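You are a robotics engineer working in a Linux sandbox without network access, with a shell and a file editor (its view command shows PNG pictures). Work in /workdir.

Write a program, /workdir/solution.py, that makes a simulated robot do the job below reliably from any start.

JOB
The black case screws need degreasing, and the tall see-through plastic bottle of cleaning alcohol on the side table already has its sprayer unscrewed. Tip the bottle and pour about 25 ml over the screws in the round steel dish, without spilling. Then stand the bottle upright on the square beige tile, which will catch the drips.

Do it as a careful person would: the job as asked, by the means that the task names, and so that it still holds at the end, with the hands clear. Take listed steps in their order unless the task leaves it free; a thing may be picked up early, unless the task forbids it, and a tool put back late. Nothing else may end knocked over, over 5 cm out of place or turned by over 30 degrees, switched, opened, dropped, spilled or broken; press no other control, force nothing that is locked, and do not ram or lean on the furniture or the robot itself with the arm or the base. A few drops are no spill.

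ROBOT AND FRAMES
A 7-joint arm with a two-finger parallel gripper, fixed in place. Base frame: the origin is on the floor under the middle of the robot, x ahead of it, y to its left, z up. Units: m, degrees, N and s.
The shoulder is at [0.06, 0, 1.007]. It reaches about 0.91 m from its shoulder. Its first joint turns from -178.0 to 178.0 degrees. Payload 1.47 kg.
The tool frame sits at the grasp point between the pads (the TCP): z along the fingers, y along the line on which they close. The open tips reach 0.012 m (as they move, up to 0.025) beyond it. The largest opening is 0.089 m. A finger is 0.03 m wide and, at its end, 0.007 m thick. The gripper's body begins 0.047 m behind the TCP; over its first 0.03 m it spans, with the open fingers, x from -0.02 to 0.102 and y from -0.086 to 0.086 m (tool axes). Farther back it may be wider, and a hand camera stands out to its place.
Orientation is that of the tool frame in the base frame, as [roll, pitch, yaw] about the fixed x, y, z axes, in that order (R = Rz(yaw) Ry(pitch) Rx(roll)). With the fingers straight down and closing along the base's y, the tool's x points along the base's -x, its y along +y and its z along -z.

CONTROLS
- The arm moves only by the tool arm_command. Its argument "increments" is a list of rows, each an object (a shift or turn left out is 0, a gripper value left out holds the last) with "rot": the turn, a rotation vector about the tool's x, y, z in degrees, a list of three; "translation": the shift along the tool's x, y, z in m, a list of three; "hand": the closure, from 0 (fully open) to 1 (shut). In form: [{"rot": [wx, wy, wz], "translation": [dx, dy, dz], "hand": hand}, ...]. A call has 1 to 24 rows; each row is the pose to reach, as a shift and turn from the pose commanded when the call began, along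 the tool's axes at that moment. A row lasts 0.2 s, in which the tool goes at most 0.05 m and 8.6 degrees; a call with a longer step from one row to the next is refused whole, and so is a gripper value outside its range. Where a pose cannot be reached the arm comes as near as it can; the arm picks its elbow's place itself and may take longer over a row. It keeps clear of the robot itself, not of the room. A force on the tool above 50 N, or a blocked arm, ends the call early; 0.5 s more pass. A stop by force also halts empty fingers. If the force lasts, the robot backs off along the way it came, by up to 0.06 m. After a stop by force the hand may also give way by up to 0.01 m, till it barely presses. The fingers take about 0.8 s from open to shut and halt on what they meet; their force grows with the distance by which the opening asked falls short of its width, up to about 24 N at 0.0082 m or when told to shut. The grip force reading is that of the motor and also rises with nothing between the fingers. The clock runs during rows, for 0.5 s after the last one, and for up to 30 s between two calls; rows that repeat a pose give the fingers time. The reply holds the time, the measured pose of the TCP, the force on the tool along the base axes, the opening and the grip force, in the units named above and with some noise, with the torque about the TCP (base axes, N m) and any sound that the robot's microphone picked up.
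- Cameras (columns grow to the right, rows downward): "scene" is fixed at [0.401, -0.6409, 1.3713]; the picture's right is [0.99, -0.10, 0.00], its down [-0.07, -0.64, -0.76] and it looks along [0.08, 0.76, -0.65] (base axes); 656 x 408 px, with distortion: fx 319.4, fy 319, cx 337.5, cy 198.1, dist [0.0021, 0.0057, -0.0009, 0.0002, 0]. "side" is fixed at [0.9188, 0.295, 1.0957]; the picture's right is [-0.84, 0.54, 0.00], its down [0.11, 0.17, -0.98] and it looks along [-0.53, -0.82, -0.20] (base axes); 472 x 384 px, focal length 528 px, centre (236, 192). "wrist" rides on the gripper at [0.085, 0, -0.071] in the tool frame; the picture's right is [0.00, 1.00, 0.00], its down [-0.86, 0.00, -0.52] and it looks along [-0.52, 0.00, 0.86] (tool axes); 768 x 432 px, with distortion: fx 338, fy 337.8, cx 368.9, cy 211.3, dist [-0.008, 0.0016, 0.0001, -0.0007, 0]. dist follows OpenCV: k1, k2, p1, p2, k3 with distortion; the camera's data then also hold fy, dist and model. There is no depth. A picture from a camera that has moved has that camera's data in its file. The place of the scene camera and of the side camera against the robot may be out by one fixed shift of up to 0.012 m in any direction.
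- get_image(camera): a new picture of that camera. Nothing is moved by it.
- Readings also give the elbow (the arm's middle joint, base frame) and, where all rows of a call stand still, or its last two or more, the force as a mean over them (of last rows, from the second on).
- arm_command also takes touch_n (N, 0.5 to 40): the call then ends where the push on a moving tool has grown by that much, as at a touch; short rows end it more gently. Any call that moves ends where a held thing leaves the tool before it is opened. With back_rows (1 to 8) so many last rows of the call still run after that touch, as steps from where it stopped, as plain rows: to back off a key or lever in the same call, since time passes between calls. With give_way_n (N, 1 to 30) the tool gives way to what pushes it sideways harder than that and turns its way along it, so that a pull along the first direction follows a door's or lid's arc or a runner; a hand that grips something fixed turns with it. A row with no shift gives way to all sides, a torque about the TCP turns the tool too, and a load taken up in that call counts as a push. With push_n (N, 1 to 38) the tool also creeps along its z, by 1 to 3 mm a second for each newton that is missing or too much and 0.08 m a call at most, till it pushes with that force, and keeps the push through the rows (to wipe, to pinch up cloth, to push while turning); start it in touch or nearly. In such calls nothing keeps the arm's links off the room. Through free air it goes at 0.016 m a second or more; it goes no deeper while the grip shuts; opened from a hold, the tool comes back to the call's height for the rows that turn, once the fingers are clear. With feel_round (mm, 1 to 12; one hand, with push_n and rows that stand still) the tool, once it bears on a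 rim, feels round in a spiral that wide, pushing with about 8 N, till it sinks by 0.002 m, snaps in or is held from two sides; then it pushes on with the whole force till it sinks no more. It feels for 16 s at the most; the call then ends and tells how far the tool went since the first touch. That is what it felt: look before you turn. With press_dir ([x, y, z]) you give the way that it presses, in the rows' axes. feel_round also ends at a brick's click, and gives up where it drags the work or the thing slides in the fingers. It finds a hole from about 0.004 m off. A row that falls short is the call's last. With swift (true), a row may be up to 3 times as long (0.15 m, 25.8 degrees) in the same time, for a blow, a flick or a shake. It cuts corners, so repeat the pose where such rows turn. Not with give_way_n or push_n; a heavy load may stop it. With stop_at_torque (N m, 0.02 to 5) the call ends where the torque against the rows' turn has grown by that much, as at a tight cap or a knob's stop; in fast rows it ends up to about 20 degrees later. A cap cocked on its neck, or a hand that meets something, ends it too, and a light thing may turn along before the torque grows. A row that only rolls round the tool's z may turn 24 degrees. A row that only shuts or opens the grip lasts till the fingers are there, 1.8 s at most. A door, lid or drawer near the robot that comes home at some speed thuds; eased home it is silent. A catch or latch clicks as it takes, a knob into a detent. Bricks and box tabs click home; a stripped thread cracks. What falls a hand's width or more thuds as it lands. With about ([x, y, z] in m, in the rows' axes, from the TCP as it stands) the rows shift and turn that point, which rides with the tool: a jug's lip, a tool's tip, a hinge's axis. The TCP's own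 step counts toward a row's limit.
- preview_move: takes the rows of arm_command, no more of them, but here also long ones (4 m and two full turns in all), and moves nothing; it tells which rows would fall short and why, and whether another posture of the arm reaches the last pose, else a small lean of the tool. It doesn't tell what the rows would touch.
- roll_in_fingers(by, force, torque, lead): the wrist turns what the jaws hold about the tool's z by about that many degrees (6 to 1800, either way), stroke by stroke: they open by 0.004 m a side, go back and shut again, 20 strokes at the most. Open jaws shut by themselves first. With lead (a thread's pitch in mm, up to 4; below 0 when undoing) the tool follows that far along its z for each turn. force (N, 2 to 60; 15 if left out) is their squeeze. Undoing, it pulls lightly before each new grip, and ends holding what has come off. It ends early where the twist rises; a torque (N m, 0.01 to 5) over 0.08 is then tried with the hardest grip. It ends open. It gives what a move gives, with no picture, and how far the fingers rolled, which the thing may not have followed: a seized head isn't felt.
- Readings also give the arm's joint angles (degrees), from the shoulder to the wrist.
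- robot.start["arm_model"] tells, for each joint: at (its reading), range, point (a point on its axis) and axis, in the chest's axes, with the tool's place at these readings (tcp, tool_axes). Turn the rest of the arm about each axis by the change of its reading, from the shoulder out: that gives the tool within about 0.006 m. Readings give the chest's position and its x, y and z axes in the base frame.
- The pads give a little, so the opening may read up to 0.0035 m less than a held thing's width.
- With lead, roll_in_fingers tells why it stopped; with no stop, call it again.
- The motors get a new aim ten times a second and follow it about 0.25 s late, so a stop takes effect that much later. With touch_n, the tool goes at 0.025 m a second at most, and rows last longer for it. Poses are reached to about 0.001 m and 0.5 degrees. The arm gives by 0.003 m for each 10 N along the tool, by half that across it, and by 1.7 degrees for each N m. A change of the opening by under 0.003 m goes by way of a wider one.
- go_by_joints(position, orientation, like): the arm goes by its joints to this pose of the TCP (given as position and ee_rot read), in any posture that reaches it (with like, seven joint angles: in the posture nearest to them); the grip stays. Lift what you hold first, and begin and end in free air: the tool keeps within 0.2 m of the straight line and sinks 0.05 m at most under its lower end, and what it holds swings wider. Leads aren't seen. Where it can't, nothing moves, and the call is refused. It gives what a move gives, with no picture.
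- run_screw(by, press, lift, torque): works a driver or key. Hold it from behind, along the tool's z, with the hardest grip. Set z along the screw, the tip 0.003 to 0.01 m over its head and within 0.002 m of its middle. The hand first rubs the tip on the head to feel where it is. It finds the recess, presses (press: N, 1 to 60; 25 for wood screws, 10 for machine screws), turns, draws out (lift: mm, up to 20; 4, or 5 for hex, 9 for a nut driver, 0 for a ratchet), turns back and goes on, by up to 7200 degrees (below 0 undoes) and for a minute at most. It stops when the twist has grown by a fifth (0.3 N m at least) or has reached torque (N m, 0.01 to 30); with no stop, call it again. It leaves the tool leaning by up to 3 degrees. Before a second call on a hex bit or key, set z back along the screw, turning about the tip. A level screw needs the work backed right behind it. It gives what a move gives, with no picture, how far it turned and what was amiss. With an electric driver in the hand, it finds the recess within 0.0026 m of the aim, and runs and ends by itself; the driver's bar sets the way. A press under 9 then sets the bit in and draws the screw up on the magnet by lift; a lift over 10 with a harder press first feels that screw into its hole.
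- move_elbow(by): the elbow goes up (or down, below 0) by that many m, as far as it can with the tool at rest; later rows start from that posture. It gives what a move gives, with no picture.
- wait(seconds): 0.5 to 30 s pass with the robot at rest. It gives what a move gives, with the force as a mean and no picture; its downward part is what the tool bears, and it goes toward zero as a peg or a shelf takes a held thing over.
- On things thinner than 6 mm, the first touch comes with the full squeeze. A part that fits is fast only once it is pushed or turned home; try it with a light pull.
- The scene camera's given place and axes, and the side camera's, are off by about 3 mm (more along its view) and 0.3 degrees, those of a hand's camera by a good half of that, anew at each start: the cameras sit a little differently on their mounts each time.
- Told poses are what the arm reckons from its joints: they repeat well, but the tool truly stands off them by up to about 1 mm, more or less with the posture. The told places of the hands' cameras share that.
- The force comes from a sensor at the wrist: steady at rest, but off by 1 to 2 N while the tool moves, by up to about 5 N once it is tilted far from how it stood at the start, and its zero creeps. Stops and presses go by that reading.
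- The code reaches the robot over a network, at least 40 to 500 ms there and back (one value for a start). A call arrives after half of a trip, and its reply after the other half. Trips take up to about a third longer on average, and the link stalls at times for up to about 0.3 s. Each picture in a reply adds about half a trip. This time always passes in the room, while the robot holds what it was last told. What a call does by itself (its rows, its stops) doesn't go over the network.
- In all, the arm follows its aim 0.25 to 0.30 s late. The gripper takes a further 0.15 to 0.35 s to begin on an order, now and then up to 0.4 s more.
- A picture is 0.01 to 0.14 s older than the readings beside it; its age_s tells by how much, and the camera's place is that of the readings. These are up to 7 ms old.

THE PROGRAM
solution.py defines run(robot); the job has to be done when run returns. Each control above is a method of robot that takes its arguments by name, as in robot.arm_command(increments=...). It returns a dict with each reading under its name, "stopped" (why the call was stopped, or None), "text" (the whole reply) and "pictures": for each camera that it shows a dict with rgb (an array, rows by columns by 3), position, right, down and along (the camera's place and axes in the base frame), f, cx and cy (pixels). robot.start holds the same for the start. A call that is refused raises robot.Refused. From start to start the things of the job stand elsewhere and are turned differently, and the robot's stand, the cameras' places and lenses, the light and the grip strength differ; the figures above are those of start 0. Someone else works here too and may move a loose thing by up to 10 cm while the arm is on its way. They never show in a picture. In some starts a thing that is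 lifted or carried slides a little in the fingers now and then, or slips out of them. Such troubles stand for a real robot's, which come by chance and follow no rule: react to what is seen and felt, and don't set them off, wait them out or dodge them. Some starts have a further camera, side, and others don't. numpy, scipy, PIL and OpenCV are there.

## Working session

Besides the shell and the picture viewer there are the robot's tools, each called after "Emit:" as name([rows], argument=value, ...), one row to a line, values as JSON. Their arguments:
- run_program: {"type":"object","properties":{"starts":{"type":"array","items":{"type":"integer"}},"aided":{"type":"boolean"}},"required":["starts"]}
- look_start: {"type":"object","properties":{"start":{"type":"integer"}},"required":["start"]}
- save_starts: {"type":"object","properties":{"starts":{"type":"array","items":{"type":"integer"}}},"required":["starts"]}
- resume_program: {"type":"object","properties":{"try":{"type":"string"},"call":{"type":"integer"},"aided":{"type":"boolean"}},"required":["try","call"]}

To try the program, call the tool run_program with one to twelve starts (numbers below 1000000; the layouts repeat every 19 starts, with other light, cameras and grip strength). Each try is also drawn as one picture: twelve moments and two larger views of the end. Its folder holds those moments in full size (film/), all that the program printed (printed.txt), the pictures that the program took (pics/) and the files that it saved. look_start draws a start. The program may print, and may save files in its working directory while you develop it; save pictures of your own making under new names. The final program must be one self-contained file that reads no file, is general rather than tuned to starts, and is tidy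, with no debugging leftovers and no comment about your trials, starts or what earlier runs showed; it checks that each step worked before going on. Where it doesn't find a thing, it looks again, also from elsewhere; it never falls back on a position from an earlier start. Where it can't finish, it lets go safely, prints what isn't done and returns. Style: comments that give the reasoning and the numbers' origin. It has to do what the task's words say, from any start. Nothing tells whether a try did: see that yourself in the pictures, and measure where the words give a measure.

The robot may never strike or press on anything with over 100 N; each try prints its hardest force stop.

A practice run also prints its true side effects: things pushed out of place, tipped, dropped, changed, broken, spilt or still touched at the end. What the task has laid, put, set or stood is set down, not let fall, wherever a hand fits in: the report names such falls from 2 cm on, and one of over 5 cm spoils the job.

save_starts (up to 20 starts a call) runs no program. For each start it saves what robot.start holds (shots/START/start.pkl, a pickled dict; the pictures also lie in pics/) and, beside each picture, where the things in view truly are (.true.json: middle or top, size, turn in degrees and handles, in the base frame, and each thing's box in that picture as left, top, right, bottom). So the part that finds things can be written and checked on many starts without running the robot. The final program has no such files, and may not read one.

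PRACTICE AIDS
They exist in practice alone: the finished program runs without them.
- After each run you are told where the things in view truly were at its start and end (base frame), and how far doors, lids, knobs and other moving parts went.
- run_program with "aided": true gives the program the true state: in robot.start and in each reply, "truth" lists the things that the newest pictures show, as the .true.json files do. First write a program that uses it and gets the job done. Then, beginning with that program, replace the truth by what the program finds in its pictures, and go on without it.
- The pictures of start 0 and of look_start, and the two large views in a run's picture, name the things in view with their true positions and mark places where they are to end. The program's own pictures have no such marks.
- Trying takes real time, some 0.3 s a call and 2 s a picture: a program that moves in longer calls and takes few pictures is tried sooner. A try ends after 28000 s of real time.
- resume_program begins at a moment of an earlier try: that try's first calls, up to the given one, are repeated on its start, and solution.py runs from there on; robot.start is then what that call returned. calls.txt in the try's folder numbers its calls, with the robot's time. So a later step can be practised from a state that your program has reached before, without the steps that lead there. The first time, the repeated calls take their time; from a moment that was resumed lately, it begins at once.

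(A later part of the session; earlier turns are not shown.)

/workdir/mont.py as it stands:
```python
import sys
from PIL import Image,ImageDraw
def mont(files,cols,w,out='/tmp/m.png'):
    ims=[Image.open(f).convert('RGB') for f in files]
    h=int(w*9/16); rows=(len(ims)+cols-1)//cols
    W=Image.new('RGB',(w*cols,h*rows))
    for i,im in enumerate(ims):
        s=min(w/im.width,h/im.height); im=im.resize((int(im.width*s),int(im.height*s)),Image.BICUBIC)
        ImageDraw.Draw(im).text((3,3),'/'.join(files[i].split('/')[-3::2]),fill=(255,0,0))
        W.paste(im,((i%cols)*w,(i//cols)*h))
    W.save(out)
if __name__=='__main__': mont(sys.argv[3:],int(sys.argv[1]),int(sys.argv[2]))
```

View /tmp/m.png

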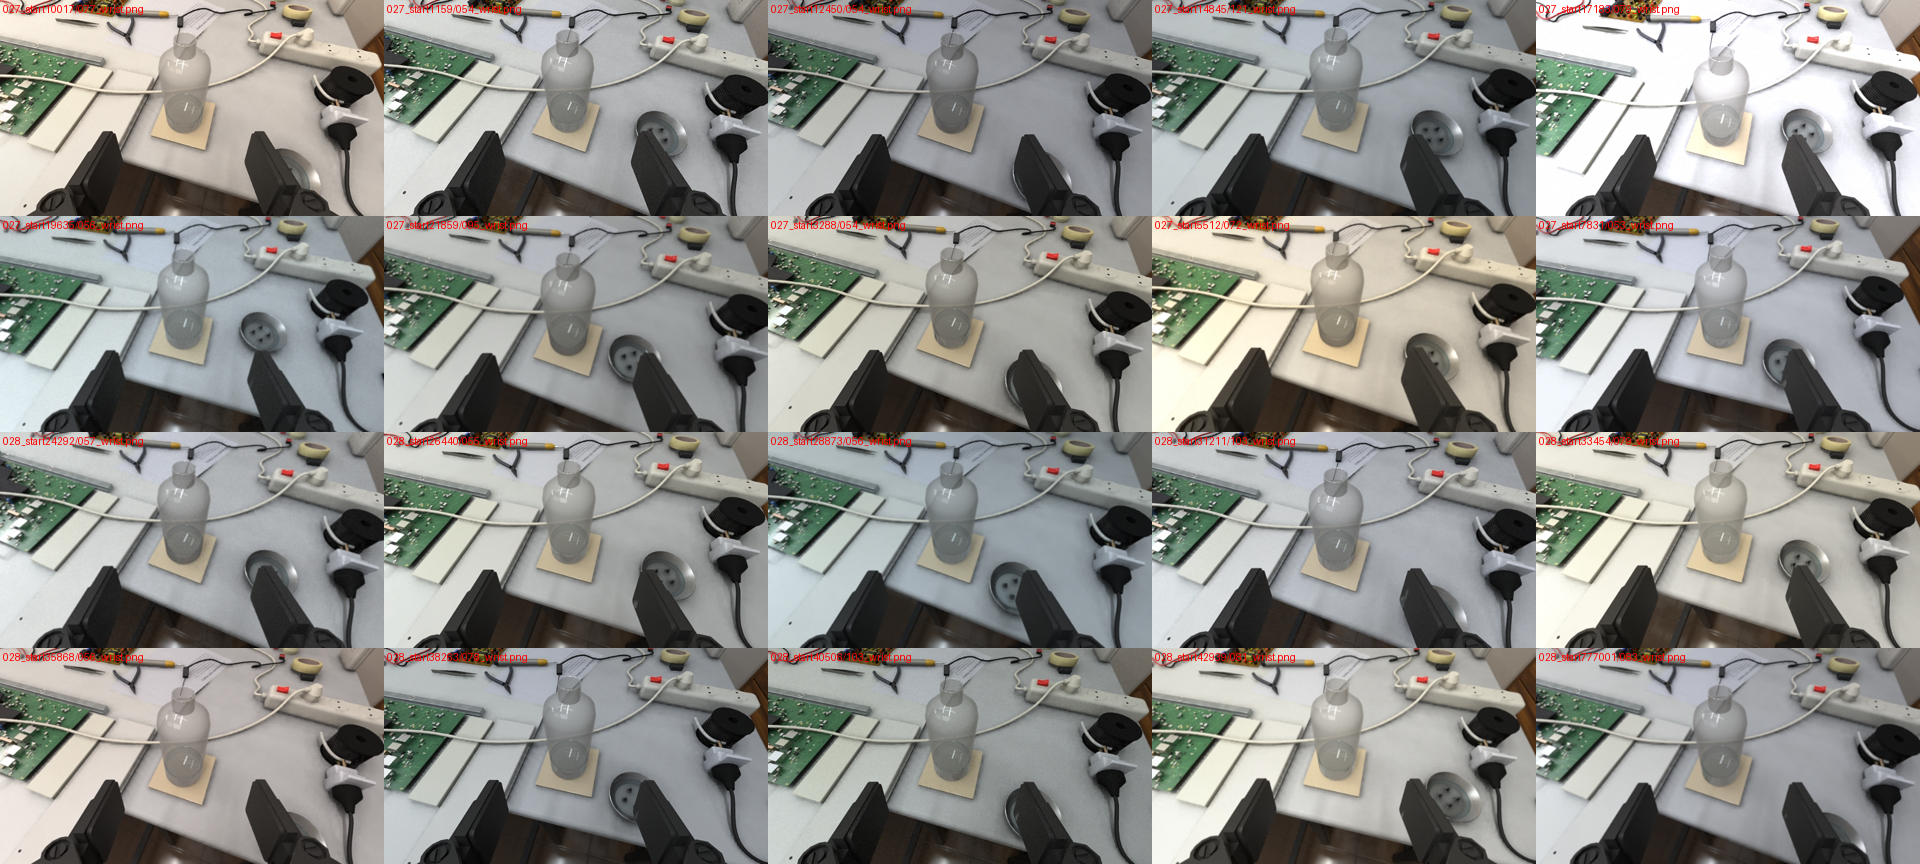

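```bash
cd /workdir && python3 - <<'E'
import glob
from mont import mont
a=sorted(glob.glob('runs/028_start40506/pics/*_wrist.png'))[7:13]
b=sorted(glob.glob('runs/027_start14845/pics/*_wrist.png'))[-6:]
mont(a+b,6,320)
E
```

```text
(no output)
```

View /tmp/m.png

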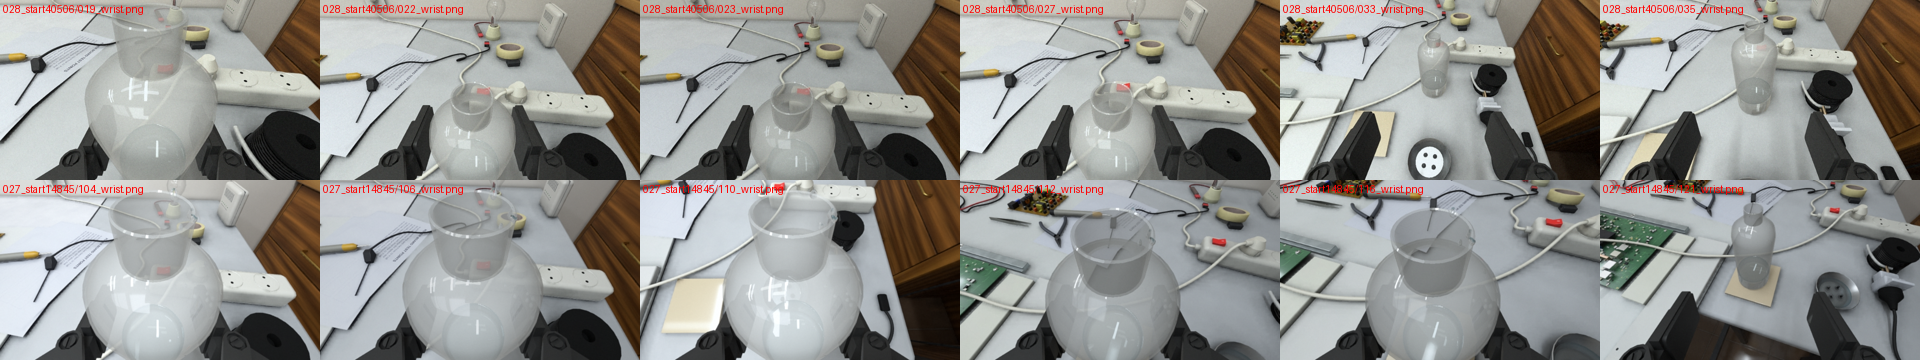

